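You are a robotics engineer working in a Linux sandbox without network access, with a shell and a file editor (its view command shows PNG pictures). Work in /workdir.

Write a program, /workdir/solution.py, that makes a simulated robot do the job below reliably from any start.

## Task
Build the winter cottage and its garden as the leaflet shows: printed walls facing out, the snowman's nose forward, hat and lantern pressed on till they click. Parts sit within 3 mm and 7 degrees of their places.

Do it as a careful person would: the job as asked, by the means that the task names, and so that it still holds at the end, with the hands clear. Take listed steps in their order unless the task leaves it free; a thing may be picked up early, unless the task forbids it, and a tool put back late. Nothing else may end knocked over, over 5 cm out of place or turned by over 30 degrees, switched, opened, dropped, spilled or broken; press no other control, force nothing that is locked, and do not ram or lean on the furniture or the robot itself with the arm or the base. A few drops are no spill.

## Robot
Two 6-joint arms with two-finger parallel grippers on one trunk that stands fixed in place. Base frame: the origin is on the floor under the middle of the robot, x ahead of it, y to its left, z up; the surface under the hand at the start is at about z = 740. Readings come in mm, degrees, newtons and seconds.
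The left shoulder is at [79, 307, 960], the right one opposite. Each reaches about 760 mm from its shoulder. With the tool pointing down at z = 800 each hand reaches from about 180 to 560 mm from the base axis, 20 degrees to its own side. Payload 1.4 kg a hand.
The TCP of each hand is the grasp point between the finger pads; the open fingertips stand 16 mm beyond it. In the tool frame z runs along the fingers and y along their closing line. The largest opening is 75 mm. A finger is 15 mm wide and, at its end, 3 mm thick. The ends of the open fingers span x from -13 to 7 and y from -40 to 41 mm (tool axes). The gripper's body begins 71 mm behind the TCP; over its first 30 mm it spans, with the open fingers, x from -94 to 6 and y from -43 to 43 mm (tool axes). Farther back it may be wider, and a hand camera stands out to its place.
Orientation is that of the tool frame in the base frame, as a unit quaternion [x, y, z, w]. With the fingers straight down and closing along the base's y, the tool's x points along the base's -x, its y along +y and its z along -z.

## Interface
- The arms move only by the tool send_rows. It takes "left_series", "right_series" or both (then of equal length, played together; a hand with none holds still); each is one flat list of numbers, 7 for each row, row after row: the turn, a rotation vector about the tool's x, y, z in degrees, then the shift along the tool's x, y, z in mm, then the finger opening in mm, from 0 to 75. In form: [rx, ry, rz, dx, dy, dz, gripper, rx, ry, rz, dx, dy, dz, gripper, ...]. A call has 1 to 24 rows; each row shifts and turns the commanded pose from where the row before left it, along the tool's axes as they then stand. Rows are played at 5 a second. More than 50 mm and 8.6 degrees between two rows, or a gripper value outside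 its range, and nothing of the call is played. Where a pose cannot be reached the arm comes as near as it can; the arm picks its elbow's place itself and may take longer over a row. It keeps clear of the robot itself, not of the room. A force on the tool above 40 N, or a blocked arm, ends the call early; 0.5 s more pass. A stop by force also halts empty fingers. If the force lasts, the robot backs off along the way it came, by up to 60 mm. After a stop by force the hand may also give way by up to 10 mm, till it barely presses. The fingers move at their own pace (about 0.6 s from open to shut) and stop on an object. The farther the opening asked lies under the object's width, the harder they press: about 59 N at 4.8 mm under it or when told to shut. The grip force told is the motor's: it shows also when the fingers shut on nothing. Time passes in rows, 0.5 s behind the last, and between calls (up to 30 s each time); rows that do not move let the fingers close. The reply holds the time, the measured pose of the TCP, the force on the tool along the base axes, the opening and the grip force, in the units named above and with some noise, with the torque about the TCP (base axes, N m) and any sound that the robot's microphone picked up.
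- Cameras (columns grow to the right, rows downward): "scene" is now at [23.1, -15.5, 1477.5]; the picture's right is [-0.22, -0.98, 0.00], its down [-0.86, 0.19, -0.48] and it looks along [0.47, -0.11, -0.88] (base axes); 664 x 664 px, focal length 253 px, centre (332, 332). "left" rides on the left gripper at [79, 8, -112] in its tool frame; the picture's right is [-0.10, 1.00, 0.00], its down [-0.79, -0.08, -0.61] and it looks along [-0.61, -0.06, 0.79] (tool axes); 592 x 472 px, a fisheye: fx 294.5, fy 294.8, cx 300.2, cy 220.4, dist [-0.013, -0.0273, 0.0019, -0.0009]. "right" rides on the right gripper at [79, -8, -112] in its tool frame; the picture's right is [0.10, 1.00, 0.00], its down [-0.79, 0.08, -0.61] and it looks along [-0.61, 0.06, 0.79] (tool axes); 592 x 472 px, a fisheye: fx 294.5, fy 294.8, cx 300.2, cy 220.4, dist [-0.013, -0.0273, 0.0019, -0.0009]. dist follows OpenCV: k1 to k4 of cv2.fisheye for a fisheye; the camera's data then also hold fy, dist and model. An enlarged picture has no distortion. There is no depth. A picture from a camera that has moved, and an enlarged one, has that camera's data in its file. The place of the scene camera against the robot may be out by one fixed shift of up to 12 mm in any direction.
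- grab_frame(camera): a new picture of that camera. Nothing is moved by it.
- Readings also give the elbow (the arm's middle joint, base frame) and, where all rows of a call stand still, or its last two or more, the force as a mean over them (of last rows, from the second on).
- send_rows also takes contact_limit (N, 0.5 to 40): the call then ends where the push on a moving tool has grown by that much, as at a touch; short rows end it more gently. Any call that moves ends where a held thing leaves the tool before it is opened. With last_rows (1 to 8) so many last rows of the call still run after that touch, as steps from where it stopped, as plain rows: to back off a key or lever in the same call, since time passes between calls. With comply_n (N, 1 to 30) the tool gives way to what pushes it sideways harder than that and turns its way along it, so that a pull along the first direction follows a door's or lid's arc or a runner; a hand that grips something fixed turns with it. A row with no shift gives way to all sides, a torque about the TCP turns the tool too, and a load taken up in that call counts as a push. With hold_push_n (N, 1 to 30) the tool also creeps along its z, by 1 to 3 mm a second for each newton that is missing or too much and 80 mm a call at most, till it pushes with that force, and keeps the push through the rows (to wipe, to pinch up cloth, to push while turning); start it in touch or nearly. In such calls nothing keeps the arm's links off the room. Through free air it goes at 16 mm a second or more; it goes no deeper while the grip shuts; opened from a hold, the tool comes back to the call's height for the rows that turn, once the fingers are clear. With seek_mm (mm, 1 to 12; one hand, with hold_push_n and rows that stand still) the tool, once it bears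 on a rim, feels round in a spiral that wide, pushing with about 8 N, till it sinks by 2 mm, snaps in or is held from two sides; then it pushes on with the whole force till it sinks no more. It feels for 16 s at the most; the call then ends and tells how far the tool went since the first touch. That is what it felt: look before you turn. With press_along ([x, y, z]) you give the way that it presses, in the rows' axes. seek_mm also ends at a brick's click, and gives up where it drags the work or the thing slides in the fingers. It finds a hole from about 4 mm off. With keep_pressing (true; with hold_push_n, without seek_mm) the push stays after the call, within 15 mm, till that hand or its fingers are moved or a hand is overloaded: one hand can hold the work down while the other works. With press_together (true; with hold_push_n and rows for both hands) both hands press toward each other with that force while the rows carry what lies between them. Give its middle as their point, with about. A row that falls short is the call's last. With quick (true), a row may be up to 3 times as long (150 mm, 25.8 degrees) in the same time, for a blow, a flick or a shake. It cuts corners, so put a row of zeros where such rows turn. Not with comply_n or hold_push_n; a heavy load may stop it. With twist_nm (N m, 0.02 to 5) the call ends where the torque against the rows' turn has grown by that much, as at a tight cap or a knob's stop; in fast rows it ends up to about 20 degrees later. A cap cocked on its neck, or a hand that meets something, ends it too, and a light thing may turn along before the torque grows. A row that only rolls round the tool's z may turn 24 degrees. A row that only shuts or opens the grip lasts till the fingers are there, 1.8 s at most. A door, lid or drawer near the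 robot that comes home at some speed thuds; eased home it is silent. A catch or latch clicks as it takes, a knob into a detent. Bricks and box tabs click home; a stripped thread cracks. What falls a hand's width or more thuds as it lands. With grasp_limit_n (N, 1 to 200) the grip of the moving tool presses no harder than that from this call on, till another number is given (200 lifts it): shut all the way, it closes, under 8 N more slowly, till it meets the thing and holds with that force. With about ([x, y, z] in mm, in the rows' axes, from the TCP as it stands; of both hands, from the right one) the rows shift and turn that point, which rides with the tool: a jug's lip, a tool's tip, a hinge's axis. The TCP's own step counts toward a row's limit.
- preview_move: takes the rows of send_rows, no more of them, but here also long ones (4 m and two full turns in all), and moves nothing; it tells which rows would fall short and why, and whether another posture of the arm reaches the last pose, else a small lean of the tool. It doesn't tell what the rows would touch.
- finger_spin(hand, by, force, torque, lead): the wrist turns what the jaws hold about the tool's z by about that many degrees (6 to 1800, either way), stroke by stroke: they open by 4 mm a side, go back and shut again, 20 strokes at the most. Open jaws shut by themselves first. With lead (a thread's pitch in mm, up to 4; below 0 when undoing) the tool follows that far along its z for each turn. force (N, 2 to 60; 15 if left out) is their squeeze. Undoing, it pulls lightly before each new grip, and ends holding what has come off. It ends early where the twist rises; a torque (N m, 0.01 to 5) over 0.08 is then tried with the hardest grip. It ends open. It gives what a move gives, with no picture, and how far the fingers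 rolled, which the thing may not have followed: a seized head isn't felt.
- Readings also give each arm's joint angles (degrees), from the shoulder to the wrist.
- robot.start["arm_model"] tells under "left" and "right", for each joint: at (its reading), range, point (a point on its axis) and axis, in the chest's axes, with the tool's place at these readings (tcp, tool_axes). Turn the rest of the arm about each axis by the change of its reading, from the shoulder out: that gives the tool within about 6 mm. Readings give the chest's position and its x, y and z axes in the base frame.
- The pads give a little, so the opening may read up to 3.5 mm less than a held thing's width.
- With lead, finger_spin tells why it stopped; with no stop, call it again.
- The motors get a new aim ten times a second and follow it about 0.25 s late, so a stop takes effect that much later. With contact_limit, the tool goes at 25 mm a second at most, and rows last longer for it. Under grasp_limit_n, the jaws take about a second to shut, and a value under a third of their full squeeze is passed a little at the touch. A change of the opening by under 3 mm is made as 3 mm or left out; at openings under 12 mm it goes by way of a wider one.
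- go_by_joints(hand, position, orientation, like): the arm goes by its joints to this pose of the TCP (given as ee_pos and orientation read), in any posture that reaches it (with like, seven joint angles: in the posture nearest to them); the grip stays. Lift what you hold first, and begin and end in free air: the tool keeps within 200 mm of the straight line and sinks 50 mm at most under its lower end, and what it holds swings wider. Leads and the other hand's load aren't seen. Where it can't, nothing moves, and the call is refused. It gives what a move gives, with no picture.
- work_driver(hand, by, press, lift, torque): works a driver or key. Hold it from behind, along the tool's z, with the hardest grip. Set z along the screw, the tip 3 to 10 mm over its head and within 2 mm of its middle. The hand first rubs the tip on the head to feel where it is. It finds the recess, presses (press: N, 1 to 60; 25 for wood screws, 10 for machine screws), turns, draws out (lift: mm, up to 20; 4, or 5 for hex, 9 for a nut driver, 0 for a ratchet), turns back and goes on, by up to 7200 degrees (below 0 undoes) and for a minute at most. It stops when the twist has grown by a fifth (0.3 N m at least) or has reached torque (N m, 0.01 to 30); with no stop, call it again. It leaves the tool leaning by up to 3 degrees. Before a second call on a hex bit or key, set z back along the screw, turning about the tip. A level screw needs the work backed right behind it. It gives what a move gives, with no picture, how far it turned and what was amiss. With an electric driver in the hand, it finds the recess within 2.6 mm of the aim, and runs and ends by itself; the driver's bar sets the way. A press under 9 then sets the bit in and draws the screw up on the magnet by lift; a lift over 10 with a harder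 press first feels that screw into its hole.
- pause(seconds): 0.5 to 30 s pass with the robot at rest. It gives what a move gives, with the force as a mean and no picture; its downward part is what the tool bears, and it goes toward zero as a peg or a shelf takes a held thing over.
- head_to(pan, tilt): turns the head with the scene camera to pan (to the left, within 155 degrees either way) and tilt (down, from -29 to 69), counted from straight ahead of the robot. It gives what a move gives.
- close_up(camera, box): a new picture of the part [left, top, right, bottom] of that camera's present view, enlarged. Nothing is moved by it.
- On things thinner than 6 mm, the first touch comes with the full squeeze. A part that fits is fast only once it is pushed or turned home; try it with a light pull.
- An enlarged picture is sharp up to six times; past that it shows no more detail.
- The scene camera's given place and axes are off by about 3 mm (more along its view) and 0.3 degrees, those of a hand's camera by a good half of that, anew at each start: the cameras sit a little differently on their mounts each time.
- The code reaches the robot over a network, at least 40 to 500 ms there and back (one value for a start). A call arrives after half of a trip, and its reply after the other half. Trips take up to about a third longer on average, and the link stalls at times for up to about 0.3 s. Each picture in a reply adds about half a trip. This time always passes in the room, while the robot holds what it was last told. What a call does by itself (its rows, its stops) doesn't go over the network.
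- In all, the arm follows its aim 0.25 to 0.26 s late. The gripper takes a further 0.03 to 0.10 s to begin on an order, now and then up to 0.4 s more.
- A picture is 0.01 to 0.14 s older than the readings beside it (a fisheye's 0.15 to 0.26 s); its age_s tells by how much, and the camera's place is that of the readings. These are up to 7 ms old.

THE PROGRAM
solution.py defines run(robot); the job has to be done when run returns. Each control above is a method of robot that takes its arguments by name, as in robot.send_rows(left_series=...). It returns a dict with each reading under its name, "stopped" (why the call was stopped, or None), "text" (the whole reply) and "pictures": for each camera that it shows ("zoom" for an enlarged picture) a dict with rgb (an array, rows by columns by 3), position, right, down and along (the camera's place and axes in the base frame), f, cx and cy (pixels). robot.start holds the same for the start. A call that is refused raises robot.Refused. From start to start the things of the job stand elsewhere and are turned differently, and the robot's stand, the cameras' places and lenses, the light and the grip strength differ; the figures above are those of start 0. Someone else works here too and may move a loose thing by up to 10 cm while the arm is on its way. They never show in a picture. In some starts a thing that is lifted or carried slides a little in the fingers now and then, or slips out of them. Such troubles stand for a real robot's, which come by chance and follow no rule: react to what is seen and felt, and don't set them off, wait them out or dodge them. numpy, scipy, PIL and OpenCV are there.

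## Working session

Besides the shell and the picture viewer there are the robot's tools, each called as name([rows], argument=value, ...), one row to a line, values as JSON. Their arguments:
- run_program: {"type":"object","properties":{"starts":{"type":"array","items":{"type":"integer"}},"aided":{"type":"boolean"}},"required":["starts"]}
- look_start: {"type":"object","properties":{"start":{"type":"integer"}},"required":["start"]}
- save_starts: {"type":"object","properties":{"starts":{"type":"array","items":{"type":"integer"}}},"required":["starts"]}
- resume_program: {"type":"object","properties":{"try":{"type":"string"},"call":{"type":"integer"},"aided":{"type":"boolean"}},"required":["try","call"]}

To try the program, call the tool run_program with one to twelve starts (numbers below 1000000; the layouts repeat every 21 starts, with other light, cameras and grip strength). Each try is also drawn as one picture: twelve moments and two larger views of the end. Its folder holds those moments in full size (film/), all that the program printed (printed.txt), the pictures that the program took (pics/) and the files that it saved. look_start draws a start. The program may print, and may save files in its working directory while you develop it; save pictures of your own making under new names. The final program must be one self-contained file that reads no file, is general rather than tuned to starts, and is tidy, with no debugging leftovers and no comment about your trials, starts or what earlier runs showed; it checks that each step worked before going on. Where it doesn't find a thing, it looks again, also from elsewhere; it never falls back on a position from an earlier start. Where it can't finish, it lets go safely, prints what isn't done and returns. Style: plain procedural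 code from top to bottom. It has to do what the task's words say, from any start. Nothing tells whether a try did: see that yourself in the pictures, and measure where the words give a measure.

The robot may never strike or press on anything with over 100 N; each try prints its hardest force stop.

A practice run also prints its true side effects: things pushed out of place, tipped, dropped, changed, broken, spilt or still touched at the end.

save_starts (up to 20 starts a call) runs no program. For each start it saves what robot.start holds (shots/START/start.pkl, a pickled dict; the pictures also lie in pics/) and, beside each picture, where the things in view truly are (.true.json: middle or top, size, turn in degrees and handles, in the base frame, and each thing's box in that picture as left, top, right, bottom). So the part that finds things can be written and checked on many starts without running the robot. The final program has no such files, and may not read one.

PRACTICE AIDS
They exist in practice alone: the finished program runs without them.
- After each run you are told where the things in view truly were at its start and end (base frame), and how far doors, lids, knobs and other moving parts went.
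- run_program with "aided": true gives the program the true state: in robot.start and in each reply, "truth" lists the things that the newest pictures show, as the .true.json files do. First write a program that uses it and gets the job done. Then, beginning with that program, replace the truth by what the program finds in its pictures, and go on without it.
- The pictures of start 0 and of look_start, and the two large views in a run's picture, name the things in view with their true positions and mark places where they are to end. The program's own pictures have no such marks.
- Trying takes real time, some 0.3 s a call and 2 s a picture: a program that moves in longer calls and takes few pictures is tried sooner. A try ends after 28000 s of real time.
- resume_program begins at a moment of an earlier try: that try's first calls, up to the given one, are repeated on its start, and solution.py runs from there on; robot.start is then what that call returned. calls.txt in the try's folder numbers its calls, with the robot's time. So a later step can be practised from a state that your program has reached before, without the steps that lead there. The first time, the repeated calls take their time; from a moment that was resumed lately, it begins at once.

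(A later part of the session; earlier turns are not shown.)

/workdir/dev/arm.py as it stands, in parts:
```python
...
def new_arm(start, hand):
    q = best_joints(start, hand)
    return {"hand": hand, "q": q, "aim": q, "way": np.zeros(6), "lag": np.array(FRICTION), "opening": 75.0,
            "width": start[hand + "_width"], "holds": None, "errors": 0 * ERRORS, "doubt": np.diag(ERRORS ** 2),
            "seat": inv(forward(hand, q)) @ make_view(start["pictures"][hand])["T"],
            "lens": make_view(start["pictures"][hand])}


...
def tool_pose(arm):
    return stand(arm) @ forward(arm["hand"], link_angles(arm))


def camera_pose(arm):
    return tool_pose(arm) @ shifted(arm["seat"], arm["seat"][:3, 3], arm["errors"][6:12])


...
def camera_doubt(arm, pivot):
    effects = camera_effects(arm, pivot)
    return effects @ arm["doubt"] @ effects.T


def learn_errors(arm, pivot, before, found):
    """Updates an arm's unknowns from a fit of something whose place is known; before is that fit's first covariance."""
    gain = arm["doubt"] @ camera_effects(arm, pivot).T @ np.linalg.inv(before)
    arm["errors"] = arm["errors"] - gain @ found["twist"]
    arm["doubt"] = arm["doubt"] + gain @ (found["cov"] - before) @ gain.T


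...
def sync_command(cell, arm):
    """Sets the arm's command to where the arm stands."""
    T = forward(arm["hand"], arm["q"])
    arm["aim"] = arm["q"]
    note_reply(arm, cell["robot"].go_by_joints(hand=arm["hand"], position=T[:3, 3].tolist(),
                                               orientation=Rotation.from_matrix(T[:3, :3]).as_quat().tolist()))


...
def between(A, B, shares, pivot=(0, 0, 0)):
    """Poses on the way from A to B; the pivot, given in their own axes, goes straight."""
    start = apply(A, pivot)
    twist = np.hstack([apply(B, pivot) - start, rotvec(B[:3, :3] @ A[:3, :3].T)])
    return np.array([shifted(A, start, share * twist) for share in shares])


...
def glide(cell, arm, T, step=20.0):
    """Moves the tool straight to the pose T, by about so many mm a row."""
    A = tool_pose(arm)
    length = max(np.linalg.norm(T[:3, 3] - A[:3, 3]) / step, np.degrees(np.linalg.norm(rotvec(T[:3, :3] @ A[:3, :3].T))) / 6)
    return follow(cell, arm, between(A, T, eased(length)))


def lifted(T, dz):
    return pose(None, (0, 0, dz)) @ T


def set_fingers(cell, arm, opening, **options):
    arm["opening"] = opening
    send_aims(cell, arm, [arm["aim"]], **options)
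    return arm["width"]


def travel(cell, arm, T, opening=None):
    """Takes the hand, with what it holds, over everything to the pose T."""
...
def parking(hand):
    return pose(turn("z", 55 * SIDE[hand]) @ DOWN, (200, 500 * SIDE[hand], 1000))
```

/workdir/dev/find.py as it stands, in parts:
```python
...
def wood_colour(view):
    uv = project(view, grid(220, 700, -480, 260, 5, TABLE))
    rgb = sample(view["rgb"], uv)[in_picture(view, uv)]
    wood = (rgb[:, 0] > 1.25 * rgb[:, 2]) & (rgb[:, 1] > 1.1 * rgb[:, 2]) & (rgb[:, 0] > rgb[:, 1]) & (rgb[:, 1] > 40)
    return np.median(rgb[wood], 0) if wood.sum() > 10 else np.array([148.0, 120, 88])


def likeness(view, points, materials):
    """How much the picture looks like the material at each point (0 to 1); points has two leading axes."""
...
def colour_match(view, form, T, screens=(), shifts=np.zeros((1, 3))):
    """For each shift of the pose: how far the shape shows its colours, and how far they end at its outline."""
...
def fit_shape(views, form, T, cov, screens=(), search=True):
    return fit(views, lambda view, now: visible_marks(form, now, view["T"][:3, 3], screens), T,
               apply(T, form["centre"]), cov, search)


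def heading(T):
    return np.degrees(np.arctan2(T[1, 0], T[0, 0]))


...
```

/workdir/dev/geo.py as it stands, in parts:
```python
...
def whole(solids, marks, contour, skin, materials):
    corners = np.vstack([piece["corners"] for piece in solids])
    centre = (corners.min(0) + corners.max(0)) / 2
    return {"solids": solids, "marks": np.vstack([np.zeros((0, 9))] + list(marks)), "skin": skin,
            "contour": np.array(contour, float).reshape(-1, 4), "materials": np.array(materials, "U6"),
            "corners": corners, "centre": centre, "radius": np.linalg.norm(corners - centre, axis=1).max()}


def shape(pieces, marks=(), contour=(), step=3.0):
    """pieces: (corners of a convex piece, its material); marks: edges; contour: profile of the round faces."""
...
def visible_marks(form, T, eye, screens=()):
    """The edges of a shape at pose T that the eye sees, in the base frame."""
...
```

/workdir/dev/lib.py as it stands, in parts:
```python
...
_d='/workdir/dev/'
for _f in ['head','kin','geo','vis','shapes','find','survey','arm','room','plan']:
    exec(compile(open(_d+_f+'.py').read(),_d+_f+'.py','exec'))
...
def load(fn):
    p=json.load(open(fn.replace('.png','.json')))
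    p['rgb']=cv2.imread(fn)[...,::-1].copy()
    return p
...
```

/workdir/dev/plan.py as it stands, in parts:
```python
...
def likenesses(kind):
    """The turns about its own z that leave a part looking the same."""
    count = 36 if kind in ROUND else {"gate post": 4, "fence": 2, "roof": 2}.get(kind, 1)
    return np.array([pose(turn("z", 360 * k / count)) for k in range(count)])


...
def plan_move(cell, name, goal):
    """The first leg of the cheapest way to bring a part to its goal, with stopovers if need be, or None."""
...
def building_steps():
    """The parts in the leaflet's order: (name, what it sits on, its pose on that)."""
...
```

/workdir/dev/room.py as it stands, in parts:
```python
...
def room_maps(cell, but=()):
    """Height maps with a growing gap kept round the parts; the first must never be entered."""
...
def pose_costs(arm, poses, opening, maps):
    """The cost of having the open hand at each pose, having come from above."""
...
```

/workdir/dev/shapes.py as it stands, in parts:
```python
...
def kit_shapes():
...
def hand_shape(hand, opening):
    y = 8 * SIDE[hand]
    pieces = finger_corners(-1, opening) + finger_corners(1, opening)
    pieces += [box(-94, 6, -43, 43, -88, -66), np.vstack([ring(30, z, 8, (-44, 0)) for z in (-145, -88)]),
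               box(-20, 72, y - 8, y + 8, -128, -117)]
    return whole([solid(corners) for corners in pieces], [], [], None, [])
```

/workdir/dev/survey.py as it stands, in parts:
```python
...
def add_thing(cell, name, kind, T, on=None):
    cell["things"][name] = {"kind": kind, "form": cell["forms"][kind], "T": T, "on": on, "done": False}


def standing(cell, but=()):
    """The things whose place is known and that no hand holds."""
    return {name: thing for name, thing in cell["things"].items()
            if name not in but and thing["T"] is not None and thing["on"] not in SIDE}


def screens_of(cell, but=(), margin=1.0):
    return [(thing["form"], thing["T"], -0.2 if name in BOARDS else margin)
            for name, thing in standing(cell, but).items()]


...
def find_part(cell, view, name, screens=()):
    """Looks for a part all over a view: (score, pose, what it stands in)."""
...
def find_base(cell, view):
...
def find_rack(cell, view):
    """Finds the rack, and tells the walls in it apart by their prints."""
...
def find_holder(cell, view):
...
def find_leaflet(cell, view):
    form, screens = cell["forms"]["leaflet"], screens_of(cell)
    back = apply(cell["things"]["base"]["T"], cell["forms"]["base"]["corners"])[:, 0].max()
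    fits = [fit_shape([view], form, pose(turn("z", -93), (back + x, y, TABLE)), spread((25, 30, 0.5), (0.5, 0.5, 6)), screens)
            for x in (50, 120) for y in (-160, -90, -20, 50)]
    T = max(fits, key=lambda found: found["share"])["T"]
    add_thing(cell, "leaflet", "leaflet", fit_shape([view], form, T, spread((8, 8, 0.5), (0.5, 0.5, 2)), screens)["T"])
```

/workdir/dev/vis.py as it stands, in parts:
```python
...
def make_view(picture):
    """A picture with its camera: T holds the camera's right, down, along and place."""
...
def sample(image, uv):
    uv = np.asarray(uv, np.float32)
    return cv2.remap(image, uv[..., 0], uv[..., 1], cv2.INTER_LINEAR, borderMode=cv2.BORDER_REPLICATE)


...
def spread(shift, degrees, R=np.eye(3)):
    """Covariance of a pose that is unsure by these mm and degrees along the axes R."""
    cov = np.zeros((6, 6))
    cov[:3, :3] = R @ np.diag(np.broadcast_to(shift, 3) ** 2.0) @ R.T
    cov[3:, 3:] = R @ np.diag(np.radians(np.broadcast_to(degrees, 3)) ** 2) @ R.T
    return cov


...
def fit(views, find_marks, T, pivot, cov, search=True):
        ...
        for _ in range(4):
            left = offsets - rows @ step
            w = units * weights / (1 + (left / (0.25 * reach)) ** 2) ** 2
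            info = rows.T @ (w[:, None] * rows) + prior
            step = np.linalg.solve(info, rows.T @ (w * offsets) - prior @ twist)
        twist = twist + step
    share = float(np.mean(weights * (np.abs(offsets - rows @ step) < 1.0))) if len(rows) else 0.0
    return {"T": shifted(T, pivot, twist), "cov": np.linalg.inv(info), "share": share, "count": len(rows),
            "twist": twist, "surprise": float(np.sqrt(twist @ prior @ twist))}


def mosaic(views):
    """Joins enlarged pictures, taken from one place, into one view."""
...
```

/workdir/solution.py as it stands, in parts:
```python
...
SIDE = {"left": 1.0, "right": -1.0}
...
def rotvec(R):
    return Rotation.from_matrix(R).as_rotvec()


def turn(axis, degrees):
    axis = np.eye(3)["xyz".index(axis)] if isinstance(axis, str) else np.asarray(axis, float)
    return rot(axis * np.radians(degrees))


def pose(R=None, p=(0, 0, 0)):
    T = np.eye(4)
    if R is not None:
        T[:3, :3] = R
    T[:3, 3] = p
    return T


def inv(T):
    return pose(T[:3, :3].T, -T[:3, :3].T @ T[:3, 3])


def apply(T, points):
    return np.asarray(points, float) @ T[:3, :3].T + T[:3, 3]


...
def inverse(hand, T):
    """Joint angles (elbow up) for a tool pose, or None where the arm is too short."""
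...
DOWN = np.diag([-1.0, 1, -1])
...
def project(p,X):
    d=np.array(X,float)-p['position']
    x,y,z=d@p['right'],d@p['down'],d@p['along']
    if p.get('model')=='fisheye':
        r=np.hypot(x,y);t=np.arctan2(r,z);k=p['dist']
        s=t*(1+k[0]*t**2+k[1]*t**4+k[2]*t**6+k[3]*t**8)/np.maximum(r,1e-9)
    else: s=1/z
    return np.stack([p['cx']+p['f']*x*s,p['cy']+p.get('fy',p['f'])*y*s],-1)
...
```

```bash
cd /workdir/dev
cat > look.py <<'E'


# ---------------------------------------------------------------- looking

def zoom_box(lens, points, least):
    uv = project(lens, points)
    half = np.clip((uv.max(0) - uv.min(0)).max() / 2, least, 200)
    middle = np.clip((uv.max(0) + uv.min(0)) / 2, half, np.array(lens["rgb"].shape[1::-1]) - half)
    return [int(n) for n in np.hstack([middle - half, middle + half])]


def hand_view(cell, arm, points=None):
    """What a hand's camera sees: all of it, or enlarged round these points."""
    hand, T = arm["hand"], camera_pose(arm)
    if points is None:
        picture = cell["robot"].grab_frame(camera=hand)["pictures"][hand]
    else:
        box = zoom_box(dict(arm["lens"], T=T), points, 50)
        picture = cell["robot"].close_up(camera=hand, box=box)["pictures"]["zoom"]
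    view = dict(make_view(picture), T=T)
    if "wood" in arm:
        view["wood"] = arm["wood"]
    return view


def hand_screens(cell, arm, with_load=True):
    T = tool_pose(arm)
    screens = [(hand_shape(arm["hand"], arm["width"] + 0.5), T, 1.5)]
    if arm["holds"] and with_load:
        thing = cell["things"][arm["holds"]]
        screens.append((thing["form"], T @ thing["grip"], 2.0))
    return screens


def around(form, T, margin):
    """Points that span a shape with a margin."""
    low, high = form["corners"].min(0) - margin, form["corners"].max(0) + margin
    return apply(T, box(*np.stack([low, high], 1).ravel()))


def sight_base(cell, arm, views, pivot):
    """Finds the hand's camera against the base and learns the arm's errors from that. Tells whether it could."""
    base, saved = cell["things"]["base"], arm["errors"]
    for search in (True, False):
        screens = screens_of(cell, ["base"], 1.5) + hand_screens(cell, arm)
        before = camera_doubt(arm, pivot) + spread(0.25, 0.05)
        found = fit(views, lambda view, T: visible_marks(base["form"], T, view["T"][:3, 3], screens), base["T"], pivot,
                    before * (2 if search else 1), search)
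        if found["share"] < 0.5 or found["count"] < 30:
            arm["errors"] = saved
            return False
        doubt = arm["doubt"]
        learn_errors(arm, pivot, before, found)
        if search:
            arm["doubt"] = doubt
        for view in views:
            view["T"] = camera_pose(arm)
    trace("base", found, views, base["form"], base["T"], screens)
    return True


def sight_thing(cell, arm, views, name, T, doubt):
    """Fits a standing thing to the hand's pictures, starting at T."""
    form = cell["things"][name]["form"]
    screens = screens_of(cell, [name]) + hand_screens(cell, arm)
    cov = doubt + camera_doubt(arm, apply(T, form["centre"]))
    found = fit_shape(views, form, T, cov, screens)
    found["colour"] = colour_match(views[-1], form, found["T"], screens)[0] if any(form["materials"]) else 1.0
    trace(name, found, views, form, found["T"], screens)
    return found


def sight_load(cell, arm, views, doubt):
    """Fits the held part to the hand's pictures; doubt is given in mm and degrees along the tool's axes."""
    thing, T = cell["things"][arm["holds"]], tool_pose(arm)
    screens = screens_of(cell) + hand_screens(cell, arm, False)
    pinch = apply(T, (0, 0, GRIPS[thing["kind"]][1]))
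    found = fit(views, lambda view, now: visible_marks(thing["form"], now, view["T"][:3, 3], screens),
                T @ thing["grip"], pinch, spread(*doubt, T[:3, :3]))
    found["colour"] = colour_match(views[-1], thing["form"], found["T"], screens)[0]
    trace("held " + arm["holds"], found, views, thing["form"], found["T"], screens)
    return found


def scene_views(cell):
    """The table as the head sees it with the arms out of the way: enlarged piece by piece, and whole."""
    for arm in cell["arms"].values():
        park(cell, arm)
    wide = make_view(cell["robot"].grab_frame(camera="scene")["pictures"]["scene"])
    tiles = []
    for x in (580, 310):
        for y in (260, -60, -380):
            box = zoom_box(wide, [(x, y, 750)], 0.25 * wide["f"])
            tiles.append(make_view(cell["robot"].close_up(camera="scene", box=box)["pictures"]["zoom"]))
    views = mosaic(tiles), wide
    for view in views:
        view["T"] = cell["level"] @ view["T"]
    return views


def survey(cell):
    """Finds the boards, the leaflet and the loose parts. The base, level on the table, sets the frame for all."""
    view, wide = scene_views(cell)
    T = find_base(cell, view)
    if T is None:
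        return False
    eye = view["T"][:3, 3]
    level = pose(turn("z", heading(T)), eye + (T[:3, 3] - eye) * (TABLE + BOARDS["base"] - eye[2]) / (T[2, 3] - eye[2]))
    cell["level"] = level @ inv(T)
    view["T"], wide["T"] = cell["level"] @ view["T"], cell["level"] @ wide["T"]
    add_thing(cell, "base", "base", level)
    find_rack(cell, view)
    find_holder(cell, view)
    find_leaflet(cell, wide)
    for name in ("roof", "green tree", "teal tree", "snowman body", "tea light", "gold tree", "snowman head",
                 "lamp post", "lantern", "hat"):
        add_thing(cell, name, name, None)
        score, T, on = find_part(cell, view, name)
        if score > 0.2:
            cell["things"][name].update(T=T, on=on)
    sides = np.hstack([apply(thing["T"], thing["form"]["corners"])[:, 1] for thing in standing(cell).values()])
    cell["band"] = sides.min() - 25, sides.max() + 25
    return True


def calibrate(cell, arm):
    """Looks at the base from several postures, to learn how the arm's links stand off their motors."""
    base = cell["things"]["base"]["T"][:3, 3]
    bearing = np.degrees(np.arctan2(base[1] - 300 * SIDE[arm["hand"]], base[0] - 60))
    used = np.zeros((0, 6))
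    poses = np.array([pose(R, base + (0, 0, 10) - far * R @ (-0.3, 0, 0.95) + turn("z", bearing) @ (ahead, aside, 0))
                      for spin in range(-120, 121, 30) for lean in (-15, 0, 15, 30) for roll in (-25, 0, 25)
                      for R in [turn("z", bearing + spin) @ turn("y", -lean) @ turn("x", roll) @ DOWN]
                      for far in (140, 190) for ahead in (-110, -40, 40) for aside in (-70, 70)])
    costs = pose_costs(arm, lifted(poses, -30), 75, room_maps(cell))
    poses, costs = poses[costs < 4], costs[costs < 4]
    joints = inverse(arm["hand"], poses) / (15, 15, 20, 20, 20, 45)
    for k in range(5):
        worth = -costs if k == 0 else np.linalg.norm(joints[:, None] - used, axis=2).min(1) - 0.2 * costs
        used = np.vstack([used, joints[worth.argmax()]])
        travel(cell, arm, poses[worth.argmax()], 75)
        view = hand_view(cell, arm)
        if sight_base(cell, arm, [view], base) and "wood" not in arm:
            arm["wood"] = wood_colour(view)
    return "wood" in arm
E
cat >> arm.py <<'E'


def park(cell, arm):
    if np.linalg.norm(tool_pose(arm)[:3, 3] - parking(arm["hand"])[:3, 3]) > 30:
        travel(cell, arm, parking(arm["hand"]))
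E
cat > dev.py <<'E'


# ---------------------------------------------------------------- DEV ONLY
import pickle, time, copy, sys, os
np.set_printoptions(precision=2, suppress=True, linewidth=200)
DEV = {"n": 0, "t": 0.0, "fits": 0, "truth": None, "log": []}


class Spy:
    def __init__(s, robot):
        s.robot = robot; s.Refused = robot.Refused; s.start = robot.start

    def __getattr__(s, name):
        f = getattr(s.robot, name)

        def call(**k):
            r = f(**k)
            DEV["n"] += 1
            DEV["t"] = r.get("t", DEV["t"])
            if r.get("truth"): DEV["truth"] = r["truth"]
            DEV["last"] = r if "t" in r else DEV.get("last")
            if r.get("stopped"): say("STOPPED", r["stopped"])
            for line in r["text"].split("\n"):
                if any(w in line for w in ("sound", "click", "thud", "heard")): say("TEXT", line)
            return r
        return call


def say(*a):
    print("[%d %.0fs]" % (DEV["n"], DEV["t"]), *a, flush=True)


def trace(tag, found, views, form, T, screens):
    say("fit %-18s share %.2f n %d col %.2f surprise %.1f d" % (tag, found["share"], found["count"], found.get("colour", 0), found["surprise"]),
        found["twist"][:3].round(1), np.degrees(found["twist"][3:]).round(1), "sd", np.sqrt(np.diag(found["cov"])[:3]).round(2))
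    if tag == "base" and not SAVE_BASE: return
    view = views[-1]
    im = view["rgb"].astype(np.uint8)[..., ::-1].copy()
    for u, v in project(view, visible_marks(form, T, view["T"][:3, 3], screens)[:, :3]):
        if 0 <= u < im.shape[1] - 1 and 0 <= v < im.shape[0] - 1: cv2.circle(im, (int(u * 8), int(v * 8)), 7, (0, 255, 0), -1, cv2.LINE_AA, 3)
    cv2.putText(im, "%d %s %.2f" % (DEV["n"], tag, found["share"]), (5, 22), 0, 0.7, (255, 0, 255), 2)
    cv2.imwrite("fit_%04d_%s.jpg" % (DEV["n"], tag.replace(" ", "_")), im, [cv2.IMWRITE_JPEG_QUALITY, 88])
    DEV["log"].append({"n": DEV["n"], "tag": tag, "T": T, "cam": view["T"], "share": found["share"], "tool": screens[-1][1]})


def checkpoint(cell, tag):
    state = {k: v for k, v in cell.items() if k not in ("robot", "forms", "grips")}
    state["things"] = {n: {k: v for k, v in t.items() if k not in ("form", "relief")} for n, t in cell["things"].items()}
    state["arms"] = {h: dict(a, lens=dict(a["lens"], rgb=np.broadcast_to(0, a["lens"]["rgb"].shape).shape)) for h, a in cell["arms"].items()}
    pickle.dump(state, open("cp_%d.pkl" % DEV["n"], "wb"))
    pickle.dump(DEV["log"], open("fits.pkl", "wb"))
    say("CHECKPOINT", tag, "cpu %.0f" % time.process_time())


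def restore(robot, path, n):
    cell = pickle.load(open(path, "rb"))
    cell.update(robot=robot, forms=kit_shapes(), grips={})
    for t in cell["things"].values(): t["form"] = cell["forms"][t["kind"]]
    for a in cell["arms"].values(): a["lens"]["rgb"] = np.zeros(a["lens"]["rgb"], np.uint8)
    DEV["n"] = n
    return cell


def truth(word):
    return [{k: t[k] for k in ("name", "centre", "yaw", "tilt", "foot_top_z")} for t in DEV["truth"] or [] if word in t["name"]]
E
cat > build.py <<'E'
import sys,glob
# build.py experiment.py [run_folder call]
parts=['head','kin','geo','vis','shapes','find','survey','arm','room','plan','look','act','dev']
s=''.join(open('/workdir/dev/%s.py'%p).read() for p in parts)
s+='\nSAVE_BASE = %s\n'%('-b' in sys.argv)
a=[x for x in sys.argv[1:] if not x.startswith('-')]
s+='RESUME = %r\n'%(('/workdir/runs/%s/cp_%s.pkl'%(a[1],a[2]),int(a[2])) if len(a)>1 else None,)
s+=open('/workdir/dev/'+a[0]).read()
compile(s,'solution.py','exec')
open('/workdir/solution.py','w').write(s)
E
cat > act.py <<'E'


# ---------------------------------------------------------------- taking and setting down

def begin(robot):
    cell = {"robot": robot, "forms": kit_shapes(), "things": {}, "grips": {}, "level": np.eye(4),
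            "arms": {hand: new_arm(robot.start, hand) for hand in SIDE}}
    for arm in cell["arms"].values():
        sync_command(cell, arm)
    robot.head_to(pan=0, tilt=60)
    return cell


def settle_at(cell, arm, T, within, tries=2):
    """Moves the tool to T, and corrects for as long as it rests farther off than that."""
    glide(cell, arm, T)
    for _ in range(tries):
        trace_miss(arm, T)
        if np.linalg.norm(tool_pose(arm)[:3, 3] - T[:3, 3]) < within:
            break
        glide(cell, arm, T)


def take(cell, name, hand, tool):
    thing, arm = cell["things"][name], cell["arms"][hand]
    form, (_, pad, width, squeeze) = thing["form"], GRIPS[thing["kind"]]
    G = inv(thing["T"]) @ tool
    top = apply(thing["T"], form["corners"])[:, 2].max()
    rise = max(top + 8 - apply(tool, (0, 0, 16))[2], 35)
    travel(cell, arm, lifted(tool, rise), width + 11)
    view = hand_view(cell, arm, around(form, thing["T"], 10))
    turns = (0.5, 0.5, 0.1 if thing["kind"] in ROUND and abs(thing["T"][2, 2]) > 0.99 else 5)
    found = sight_thing(cell, arm, [view], name, thing["T"], spread((2.5, 2.5, 0.5), turns))
    thing["T"] = found["T"]
    tool = thing["T"] @ G
    if rise > 20:
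        glide(cell, arm, between(tool_pose(arm), lifted(tool, rise - 5), [1])[0])
    settle_at(cell, arm, tool, 1.2)
    got = set_fingers(cell, arm, 0, grasp_limit_n=squeeze)
    say("gripped", name, got, DEV["last"][hand + "_grip_force"])
    grip = inv(tool_pose(arm)) @ thing["T"]
    grip[1, 3] = inv(G)[1, 3]
    thing.update(grip=grip, on=hand)
    arm["holds"] = name
    glide(cell, arm, lifted(tool_pose(arm), 25), 8)
    say("lifted", arm["width"])


def trace_miss(arm, T):
    d = tool_pose(arm) @ inv(T)
    say("miss", tool_pose(arm)[:3, 3] - T[:3, 3], np.degrees(rotvec(d[:3, :3])))


def bring(cell, arm, goal, rise):
    """Carries the held part to so many mm over its goal, and looks at both. Returns the goal's nearest likeness."""
    thing = cell["things"][arm["holds"]]
    goals = goal @ likenesses(thing["kind"])
    costs = pose_costs(arm, goals @ inv(thing["grip"]), GRIPS[thing["kind"]][2] + 7, room_maps(cell))
    goal = goals[costs.argmin()]
    travel(cell, arm, lifted(goal, rise) @ inv(thing["grip"]))
    wide = hand_view(cell, arm)
    near = hand_view(cell, arm, np.vstack([around(thing["form"], T, 4) for T in (goal, tool_pose(arm) @ thing["grip"])]))
    sight_base(cell, arm, [wide, near], goal[:3, 3])
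    found = sight_load(cell, arm, [near], ((2, 1.5, 2), (1.5, 3, 1.5)))
    thing["grip"] = inv(tool_pose(arm)) @ found["T"]
    return goal
E
cat > e7.py <<'E'

def part_at(cell, arm, goal):
    d = inv(goal) @ tool_pose(arm) @ cell["things"][arm["holds"]]["grip"]
    return np.hstack([d[:3, 3], np.degrees(rotvec(d[:3, :3]))])

def run(robot):
    robot = Spy(robot)
    cell = begin(robot)
    survey(cell)
    for arm in cell["arms"].values():
        calibrate(cell, arm)
        say(arm["errors"]); say(np.sqrt(np.diag(arm["doubt"])))
        park(cell, arm)
    checkpoint(cell, "calibrated")
    steps = {s[0]: s for s in building_steps()}
    for name, depth in (("tea light", 4), ("gold tree", 12), ("door gable", 10)):
        _, on, P = steps[name]
        goal = cell["things"][on]["T"] @ P
        m = plan_move(cell, name, goal)
        arm = cell["arms"][m["hand"]]; thing = cell["things"][name]
        for other in cell["arms"].values():
            if other is not arm: park(cell, other)
        take(cell, name, m["hand"], m["tool"])
        goal = bring(cell, arm, goal, depth + 15)
        say(truth(name.split()[0]))
        checkpoint(cell, "over " + name)
        for z in (depth + 3, depth - 3, -2):
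            glide(cell, arm, lifted(goal, z) @ inv(thing["grip"]), 5)
            say("to", z, part_at(cell, arm, goal), DEV["last"][arm["hand"] + "_contact_force"])
            hand_view(cell, arm, around(thing["form"], goal, 5))
        set_fingers(cell, arm, GRIPS[thing["kind"]][2] + 8)
        thing.update(T=goal, on="base"); arm["holds"] = None
        glide(cell, arm, lifted(tool_pose(arm), 50), 15)
        sight_thing(cell, arm, [hand_view(cell, arm, around(thing["form"], goal, 8))], name, goal, spread(2, 3))
        say(truth(name.split()[0]))
    checkpoint(cell, "end")
E
python3 build.py e7.py -b; sed -i "s/'arm','room','plan'\]/'arm','room','plan','look','act','dev']/" lib.py
```

```text
(no output)
```

run_program(starts=[2], aided=true)

```text
start 2: the program ran to its end; ended at 188 s after 100 calls; force stops 0; side effects: none; picture: runs/011_start2/film.png
truly, at the start (base frame, mm): snowy garden base middle [436.0, -49.0, 749.0], turned -95.0 degrees; door gable middle [456.0, 260.0, 800.0], turned -87.0 degrees; window gable middle [495.0, 262.0, 800.0], turned -87.0 degrees; side wall middle [376.0, 255.0, 780.0], turned -87.0 degrees; side wall middle [416.0, 258.0, 780.0], turned -87.0 degrees; picket fence middle [382.0, 151.0, 767.0], turned -87.0 degrees; picket fence middle [422.0, 154.0, 767.0], turned -87.0 degrees; picket fence middle [462.0, 156.0, 767.0], turned -87.0 degrees; picket fence middle [502.0, 159.0, 767.0], turned -87.0 degrees; cottage roof middle [259.0, 193.0, 778.0], turned -86.0 degrees; battery tea light middle [248.0, 28.0, 758.0], turned -26.0 degrees; green paper tree middle [291.0, -320.0, 788.0], turned -99.0 degrees; teal paper tree middle [304.0, -235.0, 779.0], turned -44.0 degrees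; snowman body middle [309.0, -401.0, 772.0], turned -17.0 degrees; snowman head middle [280.0, -138.0, 749.0], turned 177.0 degrees; lamp post middle [508.0, -304.0, 780.0], turned -142.0 degrees
truly, at the end (base frame, mm): snowy garden base middle [436.0, -49.0, 749.0], turned -95.0 degrees; door gable middle [436.0, -49.0, 802.0], turned -95.0 degrees; picket fence middle [382.0, 151.0, 767.0], turned -87.0 degrees; picket fence middle [422.0, 154.0, 767.0], turned -87.0 degrees; picket fence middle [461.0, 156.0, 767.0], turned -87.0 degrees; picket fence middle [501.0, 159.0, 767.0], turned -87.0 degrees; cottage roof middle [259.0, 193.0, 778.0], turned -86.0 degrees; battery tea light middle [471.0, -53.0, 772.0], turned -51.0 degrees; green paper tree middle [291.0, -320.0, 788.0], turned -99.0 degrees; teal paper tree middle [304.0, -235.0, 779.0], turned -44.0 degrees; gold paper tree middle [427.0, 30.0, 778.0], turned 51.0 degrees; snowman body middle [309.0, -401.0, 772.0], turned -17.0 degrees; snowman head middle [280.0, -138.0, 749.0], turned 177.0 degrees; lamp post middle [508.0, -304.0, 780.0], turned -142.0 degrees; gate post middle [392.0, -243.0, 772.0], turned -90.0 degrees; gate post middle [392.0, -303.0, 772.0], turned -90.0 degrees
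: 0, 'foot_top_z': [754.0, 790.0]}, {'name': 'teal paper tree', 'centre': [304.0, -235.0, 779.0], 'yaw': -44.0, 'tilt': 0, 'foot_top_z': [740.0, 819.0]}]
[60 122s] fit gold tree          share 0.30 n 161 col 0.50 surprise 2.1 d [-5.3 -4.6 -1.1] [-0.2  0.3 -0.1] sd [0.65 0.09 0.52]
[62 126s] miss [1.85 0.32 2.84] [ 0.05 -0.08 -0.05]
[63 127s] miss [ 2.4  -0.39  3.09] [-0.08 -0.38  0.08]
[65 130s] gripped gold tree 21.0 14.3
[66 133s] lifted 21.0
[70 140s] fit base               share 0.98 n 404 col 0.00 surprise 0.2 d [-0.   0.   0.1] [-0.  0. -0.] sd [0.11 0.12 0.12]
[70 140s] fit held gold tree     share 0.68 n 122 col 0.36 surprise 3.4 d [3.7 2.9 4.3] [ 2.1 -2.8  0. ] sd [0.34 0.38 0.3 ]
[70 140s] [{'name': 'gold paper tree', 'centre': [431.0, 33.0, 803.0], 'yaw': 52.0, 'tilt': 1, 'foot_top_z': [772.0, 834.0]}]
[70 140s] CHECKPOINT over gold tree cpu 11
[71 143s] to 15 [ 0.47 -0.81 14.95 -0.11 -0.3  -0.01] [-3.7, -3.3, 0.2]
[73 145s] to 9 [ 1.53 -0.32 12.26 -0.11 -0.56 -0.02] [-0.5, -1.1, 3.7]
[75 147s] to -2 [-0.03 -0.72  2.42 -0.11 -0.38 -0.09] [-2.0, -3.3, 4.6]
[79 150s] fit gold tree          share 0.64 n 121 col 0.56 surprise 2.1 d [-0.1 -1.   2.9] [-3.   3.4 -0. ] sd [0.43 0.48 0.59]
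[79 150s] [{'name': 'gold paper tree', 'centre': [427.0, 30.0, 778.0], 'yaw': 51.0, 'tilt': 0, 'foot_top_z': [748.0, 809.0]}]
[84 166s] fit door gable         share 0.81 n 172 col 0.00 surprise 1.0 d [ 0.7 -1.9  0.3] [-0.1 -0.4 -0.3] sd [0.04 0.71 0.73]
[86 170s] miss [ 0.25  0.23 -0.24] [ 0.14 -0.05  0.09]
[87 170s] gripped door gable 2.1 60.0
[88 173s] lifted 2.2
[91 178s] fit base               share 0.91 n 726 col 0.00 surprise 0.5 d [ 0.2 -0.1 -0. ] [-0.   0.1  0.1] sd [0.1  0.12 0.12]
[91 178s] fit held door gable    share 0.89 n 144 col 0.00 surprise 0.9 d [-1.2 -0.7  0.4] [ 0.4 -0.2 -0.2] sd [0.22 1.01 1.24]
[91 178s] [{'name': 'door gable', 'centre': [434.0, -46.0, 820.0], 'yaw': -95.0, 'tilt': 1, 'foot_top_z': [766.0, 874.0]}]
[91 178s] CHECKPOINT over door gable cpu 12
[92 180s] to 13 [-0.37  0.64 13.86  0.06  0.04  0.12] [6.4, -4.9, 0.3]
[94 182s] to 7 [-0.22  0.03  8.17  0.01  0.11 -0.11] [-1.7, 1.7, 1.4]
[96 184s] to -2 [-0.3   0.13  1.92  0.04  0.08 -0.01] [-0.4, 0.6, 2.8]
[100 187s] fit door gable         share 0.88 n 176 col 0.00 surprise 1.1 d [ 0.8 -2.   1.4] [-0.  -0.3 -0.1] sd [0.08 0.46 0.56]
[100 187s] [{'name': 'door gable', 'centre': [436.0, -49.0, 802.0], 'yaw': -95.0, 'tilt': 0, 'foot_top_z': [748.0, 856.0]}]
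[100 187s] CHECKPOINT end cpu 12
```

```bash
cd /workdir/runs/011_start2; head -48 printed.txt | cut -c1-330; tail -2 calls.txt; ls *.jpg | tr '\n' ' '; cat ../../dev/sheet.py; python3 ../../dev/sheet.py 3 592 $(ls fit_*.jpg | grep -v base)
```

```text
[14 24s] fit base               share 0.90 n 576 col 0.00 surprise 0.4 d [ 0.1 -0.2  0.6] [ 0.1  0.3 -0. ] sd [0.51 0.71 0.6 ]
[16 28s] fit base               share 0.95 n 596 col 0.00 surprise 0.1 d [-0.2  0.4 -0.1] [ 0.1  0.  -0. ] sd [0.32 0.18 0.3 ]
[19 35s] fit base               share 0.86 n 569 col 0.00 surprise 0.4 d [0.3 0.4 0.1] [ 0.1 -0.1 -0.1] sd [0.36 0.93 0.57]
[21 38s] fit base               share 0.97 n 541 col 0.00 surprise 0.8 d [-0.3 -0.1  0.6] [-0.2 -0.1  0. ] sd [0.17 0.2  0.4 ]
[24 47s] fit base               share 0.96 n 487 col 0.00 surprise 0.4 d [ 0.2 -0.1 -0.3] [ 0. -0.  0.] sd [0.19 0.2  0.55]
[24 47s] [-12.93   0.66  -7.75  -0.    -0.01   0.     0.55   0.14   0.02   0.     0.    -0.     0.11  -0.02   0.09   0.15  -0.07  -0.06   0.22  -1.96   0.76  -5.27   0.06   1.19  -0.09   0.23   0.17   0.15
   0.11   0.09  -0.1   -0.11   0.06]
[24 47s] [2.84 2.9  4.   0.   0.   0.01 0.76 0.81 1.24 0.   0.   0.   0.1  0.1  0.11 0.1  0.11 0.11 0.41 0.71 0.57 0.5  0.17 0.34 0.33 0.38 0.33 0.36 0.12 0.13 0.07 0.12 0.09]
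[27 57s] fit base               share 0.97 n 543 col 0.00 surprise 0.1 d [0.5 0.2 0.4] [ 0.  -0.2 -0.1] sd [0.2  0.31 0.35]
[29 62s] fit base               share 0.96 n 519 col 0.00 surprise 0.0 d [-0.   0.   0.1] [0. 0. 0.] sd [0.47 0.33 0.63]
[32 69s] fit base               share 0.93 n 539 col 0.00 surprise 0.2 d [-0.   0.1 -0.1] [0. 0. 0.] sd [0.29 0.69 0.52]
[34 72s] fit base               share 0.83 n 587 col 0.00 surprise 0.4 d [-0.1 -0.4  0.2] [-0.1  0.  -0. ] sd [0.42 1.15 0.57]
[36 78s] fit base               share 0.97 n 541 col 0.00 surprise 0.3 d [-0.1 -0.1  0.2] [ 0.  0. -0.] sd [0.27 0.2  0.43]
[36 78s] [16.83  2.09  1.4  -0.01 -0.    0.   -1.1  -0.06  0.8   0.    0.    0.    0.    0.07  0.02 -0.02  0.01 -0.03 -1.09  0.43  0.77  2.93 -1.47  1.84 -0.02 -0.02 -0.07 -0.09  0.03 -0.03 -0.1  -0.   -0.08]
[36 78s] [2.54 2.89 3.03 0.   0.   0.01 0.82 0.82 1.26 0.   0.   0.   0.1  0.11 0.11 0.11 0.11 0.11 0.4  0.59 0.58 0.44 0.16 0.31 0.29 0.38 0.33 0.35 0.14 0.13 0.09 0.12 0.1 ]
[38 86s] CHECKPOINT calibrated cpu 9
[41 93s] fit tea light          share 0.80 n 178 col 0.58 surprise 1.0 d [-1.2  2.2  0. ] [ 0.3 -0.1  0. ] sd [0.08 0.16 0.25]
[43 97s] miss [-0.24  0.84  0.77] [ 0.2   0.16 -0.02]
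[44 99s] gripped tea light 34.4 17.5
[45 101s] lifted 34.4
[48 104s] fit base               share 0.98 n 452 col 0.00 surprise 0.4 d [-0.  -0.  -0.1] [ 0. -0.  0.] sd [0.07 0.07 0.12]
[48 104s] fit held tea light     share 0.67 n 120 col 0.31 surprise 0.5 d [ 0.1 -0.2  0.6] [ 0.2 -0.9 -0. ] sd [0.19 0.15 0.26]
[48 104s] [{'name': 'battery tea light', 'centre': [471.0, -53.0, 793.0], 'yaw': -51.0, 'tilt': 1, 'foot_top_z': [775.0, 811.0]}, {'name': 'teal paper tree', 'centre': [304.0, -235.0, 779.0], 'yaw': -44.0, 'tilt': 0, 'foot_top_z': [740.0, 819.0]}]
[48 104s] CHECKPOINT over tea light cpu 10
[49 107s] to 7 [ 1.66  2.48  7.59  0.32 -0.33 -0.03] [-5.7, -4.2, 0.8]
[51 109s] to 1 [ 1.22  1.05  1.36  0.24 -0.18  0.11] [-2.3, -1.0, 0.2]
[53 111s] to -2 [ 0.6   0.77 -1.51  0.32 -0.09  0.02] [-1.4, -1.0, 2.6]
[57 114s] fit tea light          share 0.69 n 136 col 0.63 surprise 0.9 d [ 1.  -1.   1.3] [-0.1  0.4 -0. ] sd [0.16 0.13 0.31]
[57 114s] [{'name': 'battery tea light', 'centre': [471.0, -53.0, 772.0], 'yaw': -51.0, 'tilt': 0, 'foot_top_z': [754.0, 790.0]}, {'name': 'teal paper tree', 'centre': [304.0, -235.0, 779.0], 'yaw': -44.0, 'tilt': 0, 'foot_top_z': [740.0, 819.0]}]
[60 122s] fit gold tree          share 0.30 n 161 col 0.50 surprise 2.1 d [-5.3 -4.6 -1.1] [-0.2  0.3 -0.1] sd [0.65 0.09 0.52]
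[62 126s] miss [1.85 0.32 2.84] [ 0.05 -0.08 -0.05]
[63 127s] miss [ 2.4  -0.39  3.09] [-0.08 -0.38  0.08]
[65 130s] gripped gold tree 21.0 14.3
[66 133s] lifted 21.0
[70 140s] fit base               share 0.98 n 404 col 0.00 surprise 0.2 d [-0.   0.   0.1] [-0.  0. -0.] sd [0.11 0.12 0.12]
[70 140s] fit held gold tree     share 0.68 n 122 col 0.36 surprise 3.4 d [3.7 2.9 4.3] [ 2.1 -2.8  0. ] sd [0.34 0.38 0.3 ]
[70 140s] [{'name': 'gold paper tree', 'centre': [431.0, 33.0, 803.0], 'yaw': 52.0, 'tilt': 1, 'foot_top_z': [772.0, 834.0]}]
[70 140s] CHECKPOINT over gold tree cpu 11
[71 143s] to 15 [ 0.47 -0.81 14.95 -0.11 -0.3  -0.01] [-3.7, -3.3, 0.2]
[73 145s] to 9 [ 1.53 -0.32 12.26 -0.11 -0.56 -0.02] [-0.5, -1.1, 3.7]
[75 147s] to -2 [-0.03 -0.72  2.42 -0.11 -0.38 -0.09] [-2.0, -3.3, 4.6]
[79 150s] fit gold tree          share 0.64 n 121 col 0.56 surprise 2.1 d [-0.1 -1.   2.9] [-3.   3.4 -0. ] sd [0.43 0.48 0.59]
[79 150s] [{'name': 'gold paper tree', 'centre': [427.0, 30.0, 778.0], 'yaw': 51.0, 'tilt': 0, 'foot_top_z': [748.0, 809.0]}]
[84 166s] fit door gable         share 0.81 n 172 col 0.00 surprise 1.0 d [ 0.7 -1.9  0.3] [-0.1 -0.4 -0.3] sd [0.04 0.71 0.73]
[86 170s] miss [ 0.25  0.23 -0.24] [ 0.14 -0.05  0.09]
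[87 170s] gripped door gable 2.1 60.0
[88 173s] lifted 2.2
[91 178s] fit base               share 0.91 n 726 col 0.00 surprise 0.5 d [ 0.2 -0.1 -0. ] [-0.   0.1  0.1] sd [0.1  0.12 0.12]
99 187.4 s send_rows
100 187.5 s close_up
fit_0014_base.jpg fit_0016_base.jpg fit_0019_base.jpg fit_0021_base.jpg fit_0024_base.jpg fit_0027_base.jpg fit_0029_base.jpg fit_0032_base.jpg fit_0034_base.jpg fit_0036_base.jpg fit_0041_tea_light.jpg fit_0048_base.jpg fit_0048_held_tea_light.jpg fit_0057_tea_light.jpg fit_0060_gold_tree.jpg fit_0070_base.jpg fit_0070_held_gold_tree.jpg fit_0079_gold_tree.jpg fit_0084_door_gable.jpg fit_0091_base.jpg fit_0091_held_door_gable.jpg fit_0100_door_gable.jpg import sys,glob,cv2,numpy as np
def sheet(files,out,cols=4,size=400):
    ims=[]
    for f in files:
        im=cv2.imread(f) if isinstance(f,str) else f
        h,w=im.shape[:2];s=size/max(h,w)
        im=cv2.resize(im,None,fx=s,fy=s,interpolation=cv2.INTER_AREA if s<1 else cv2.INTER_CUBIC)
        c=np.zeros((size,size,3),np.uint8);c[:im.shape[0],:im.shape[1]]=im[:size,:size]
        if isinstance(f,str): cv2.putText(c,f.split('/')[-1][:-4],(3,14),0,0.45,(0,255,0),1)
        ims.append(c)
    while len(ims)%cols: ims.append(np.zeros_like(ims[0]))
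    cv2.imwrite(out,np.vstack([np.hstack(ims[i:i+cols]) for i in range(0,len(ims),cols)]))
if __name__=='__main__':
    sheet(sys.argv[3:],'/workdir/pics/a.png',int(sys.argv[1]),int(sys.argv[2]))
```

View /workdir/pics/a.png

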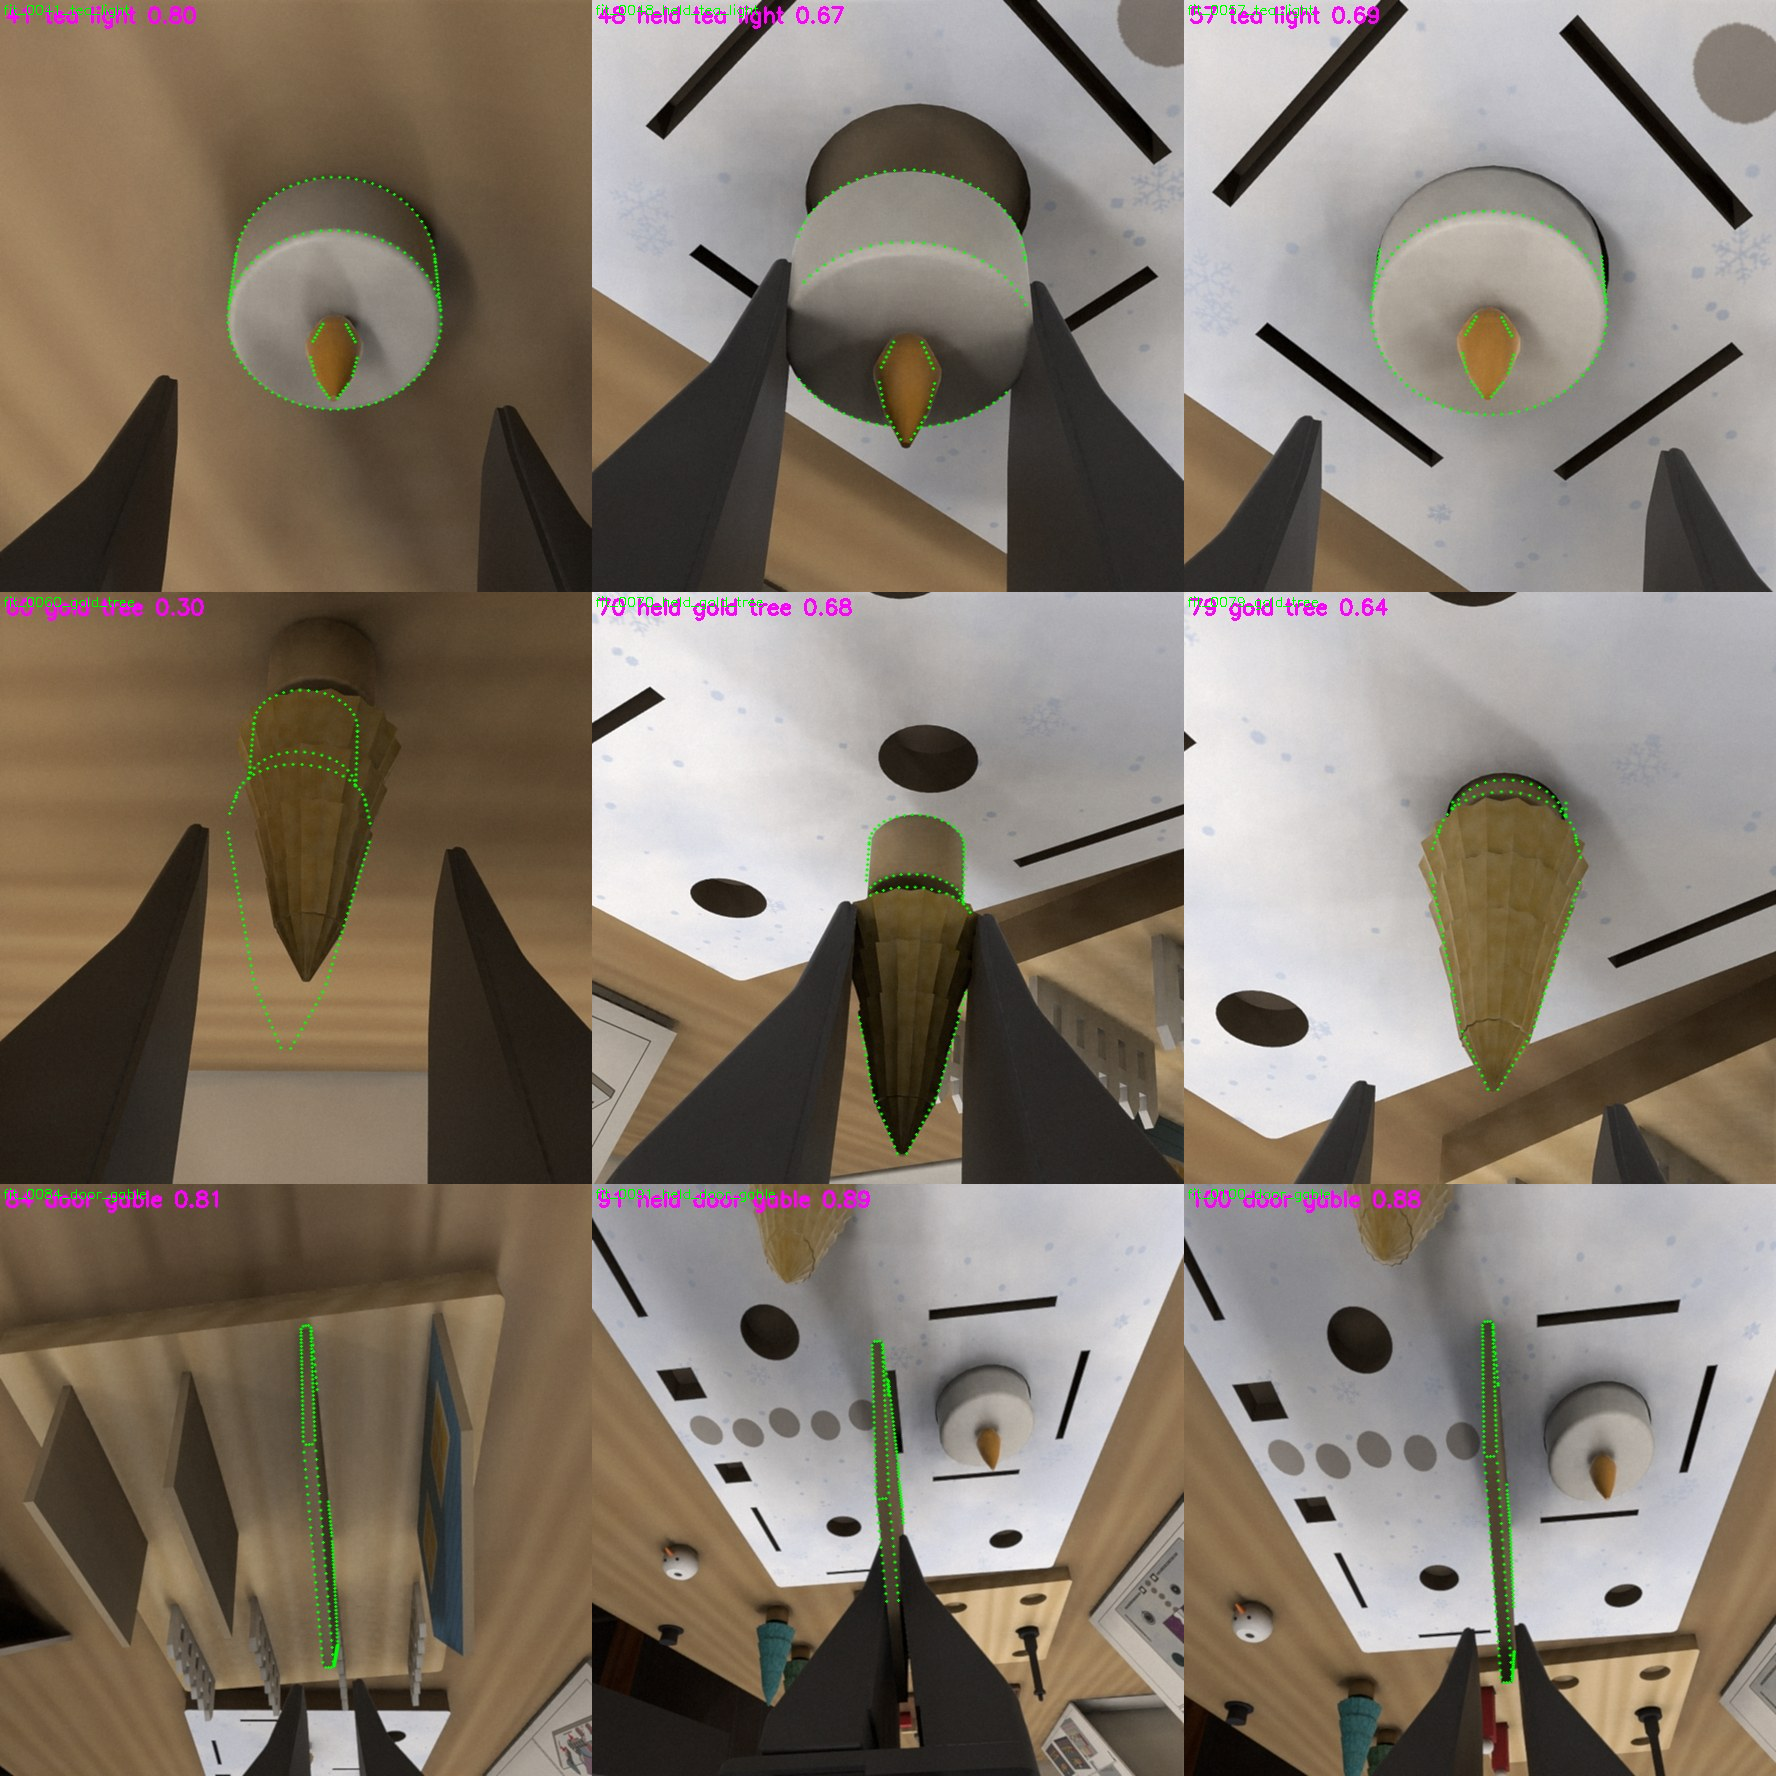

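```bash
cd /workdir/dev
cat > /tmp/x.py <<'E'
import sys,time;sys.path.insert(0,'/workdir/dev')
from lib import *
d='/workdir/runs/011_start2/pics/'
print(sorted(os.listdir(d))[::2])
for a,b in ((47,48),(69,70),(90,91)):
    w=make_view(load(glob.glob(d+'%03d_*.png'%a)[0]));z=make_view(load(glob.glob(d+'%03d_*.png'%b)[0]))
    uv=np.stack(np.meshgrid(np.arange(20,570,8),np.arange(20,570,8)),-1)
    X=apply(z['T'],np.dstack([(uv[...,0]-z['cx'])/z['f'],(uv[...,1]-z['cy'])/z['f'],np.ones(uv.shape[:2])])*100)
    print(z['f'],sample(z['rgb'],uv).mean((0,1)),sample(w['rgb'],project(w,X)).mean((0,1)),wood_colour(w))
    best=[]
    for pc in (0,0.25,0.5,0.75,1):
        import lib;lib.PIXEL_CENTRE=pc
        Z=cv2.GaussianBlur(z['rgb'],(0,0),z['f']/w['f']*.5)
        best.append(np.std(sample(Z,project(z,X))-sample(w['rgb'],project(w,X))))
    lib.PIXEL_CENTRE=.5
    print(np.round(best,2))
for f in sorted(glob.glob(d+'*left.png')+glob.glob(d+'*right.png')): print(f[-13:],wood_colour(make_view(load(f))))
E
python3 /tmp/x.py
```

```text
['000_left.json', '000_right.json', '000_scene.json', '008_scene.json', '009_zoom.json', '010_zoom.json', '011_zoom.json', '012_zoom.json', '013_zoom.json', '014_zoom.json', '017_left.json', '019_left.json', '023_left.json', '026_left.json', '030_left.json', '035_right.json', '037_right.json', '041_right.json', '044_right.json', '047_right.json', '054_zoom.json', '062_right.json', '063_zoom.json', '065_zoom.json', '067_zoom.json', '070_zoom.json', '073_zoom.json', '077_zoom.json', '089_right.json', '090_zoom.json', '092_zoom.json', '094_zoom.json', '096_zoom.json', '100_zoom.json', '107_zoom.json', '114_left.json', '115_zoom.json', '117_zoom.json', '119_zoom.json', '121_zoom.json', '125_zoom.json']Traceback (most recent call last):
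  File "/tmp/x.py", line 6, in <module>
    w=make_view(load(glob.glob(d+'%03d_*.png'%a)[0]));z=make_view(load(glob.glob(d+'%03d_*.png'%b)[0]))
                                                                       ~~~~~~~~~~~~~~~~~~~~~~~~~~~^^^
IndexError: list index out of range
```

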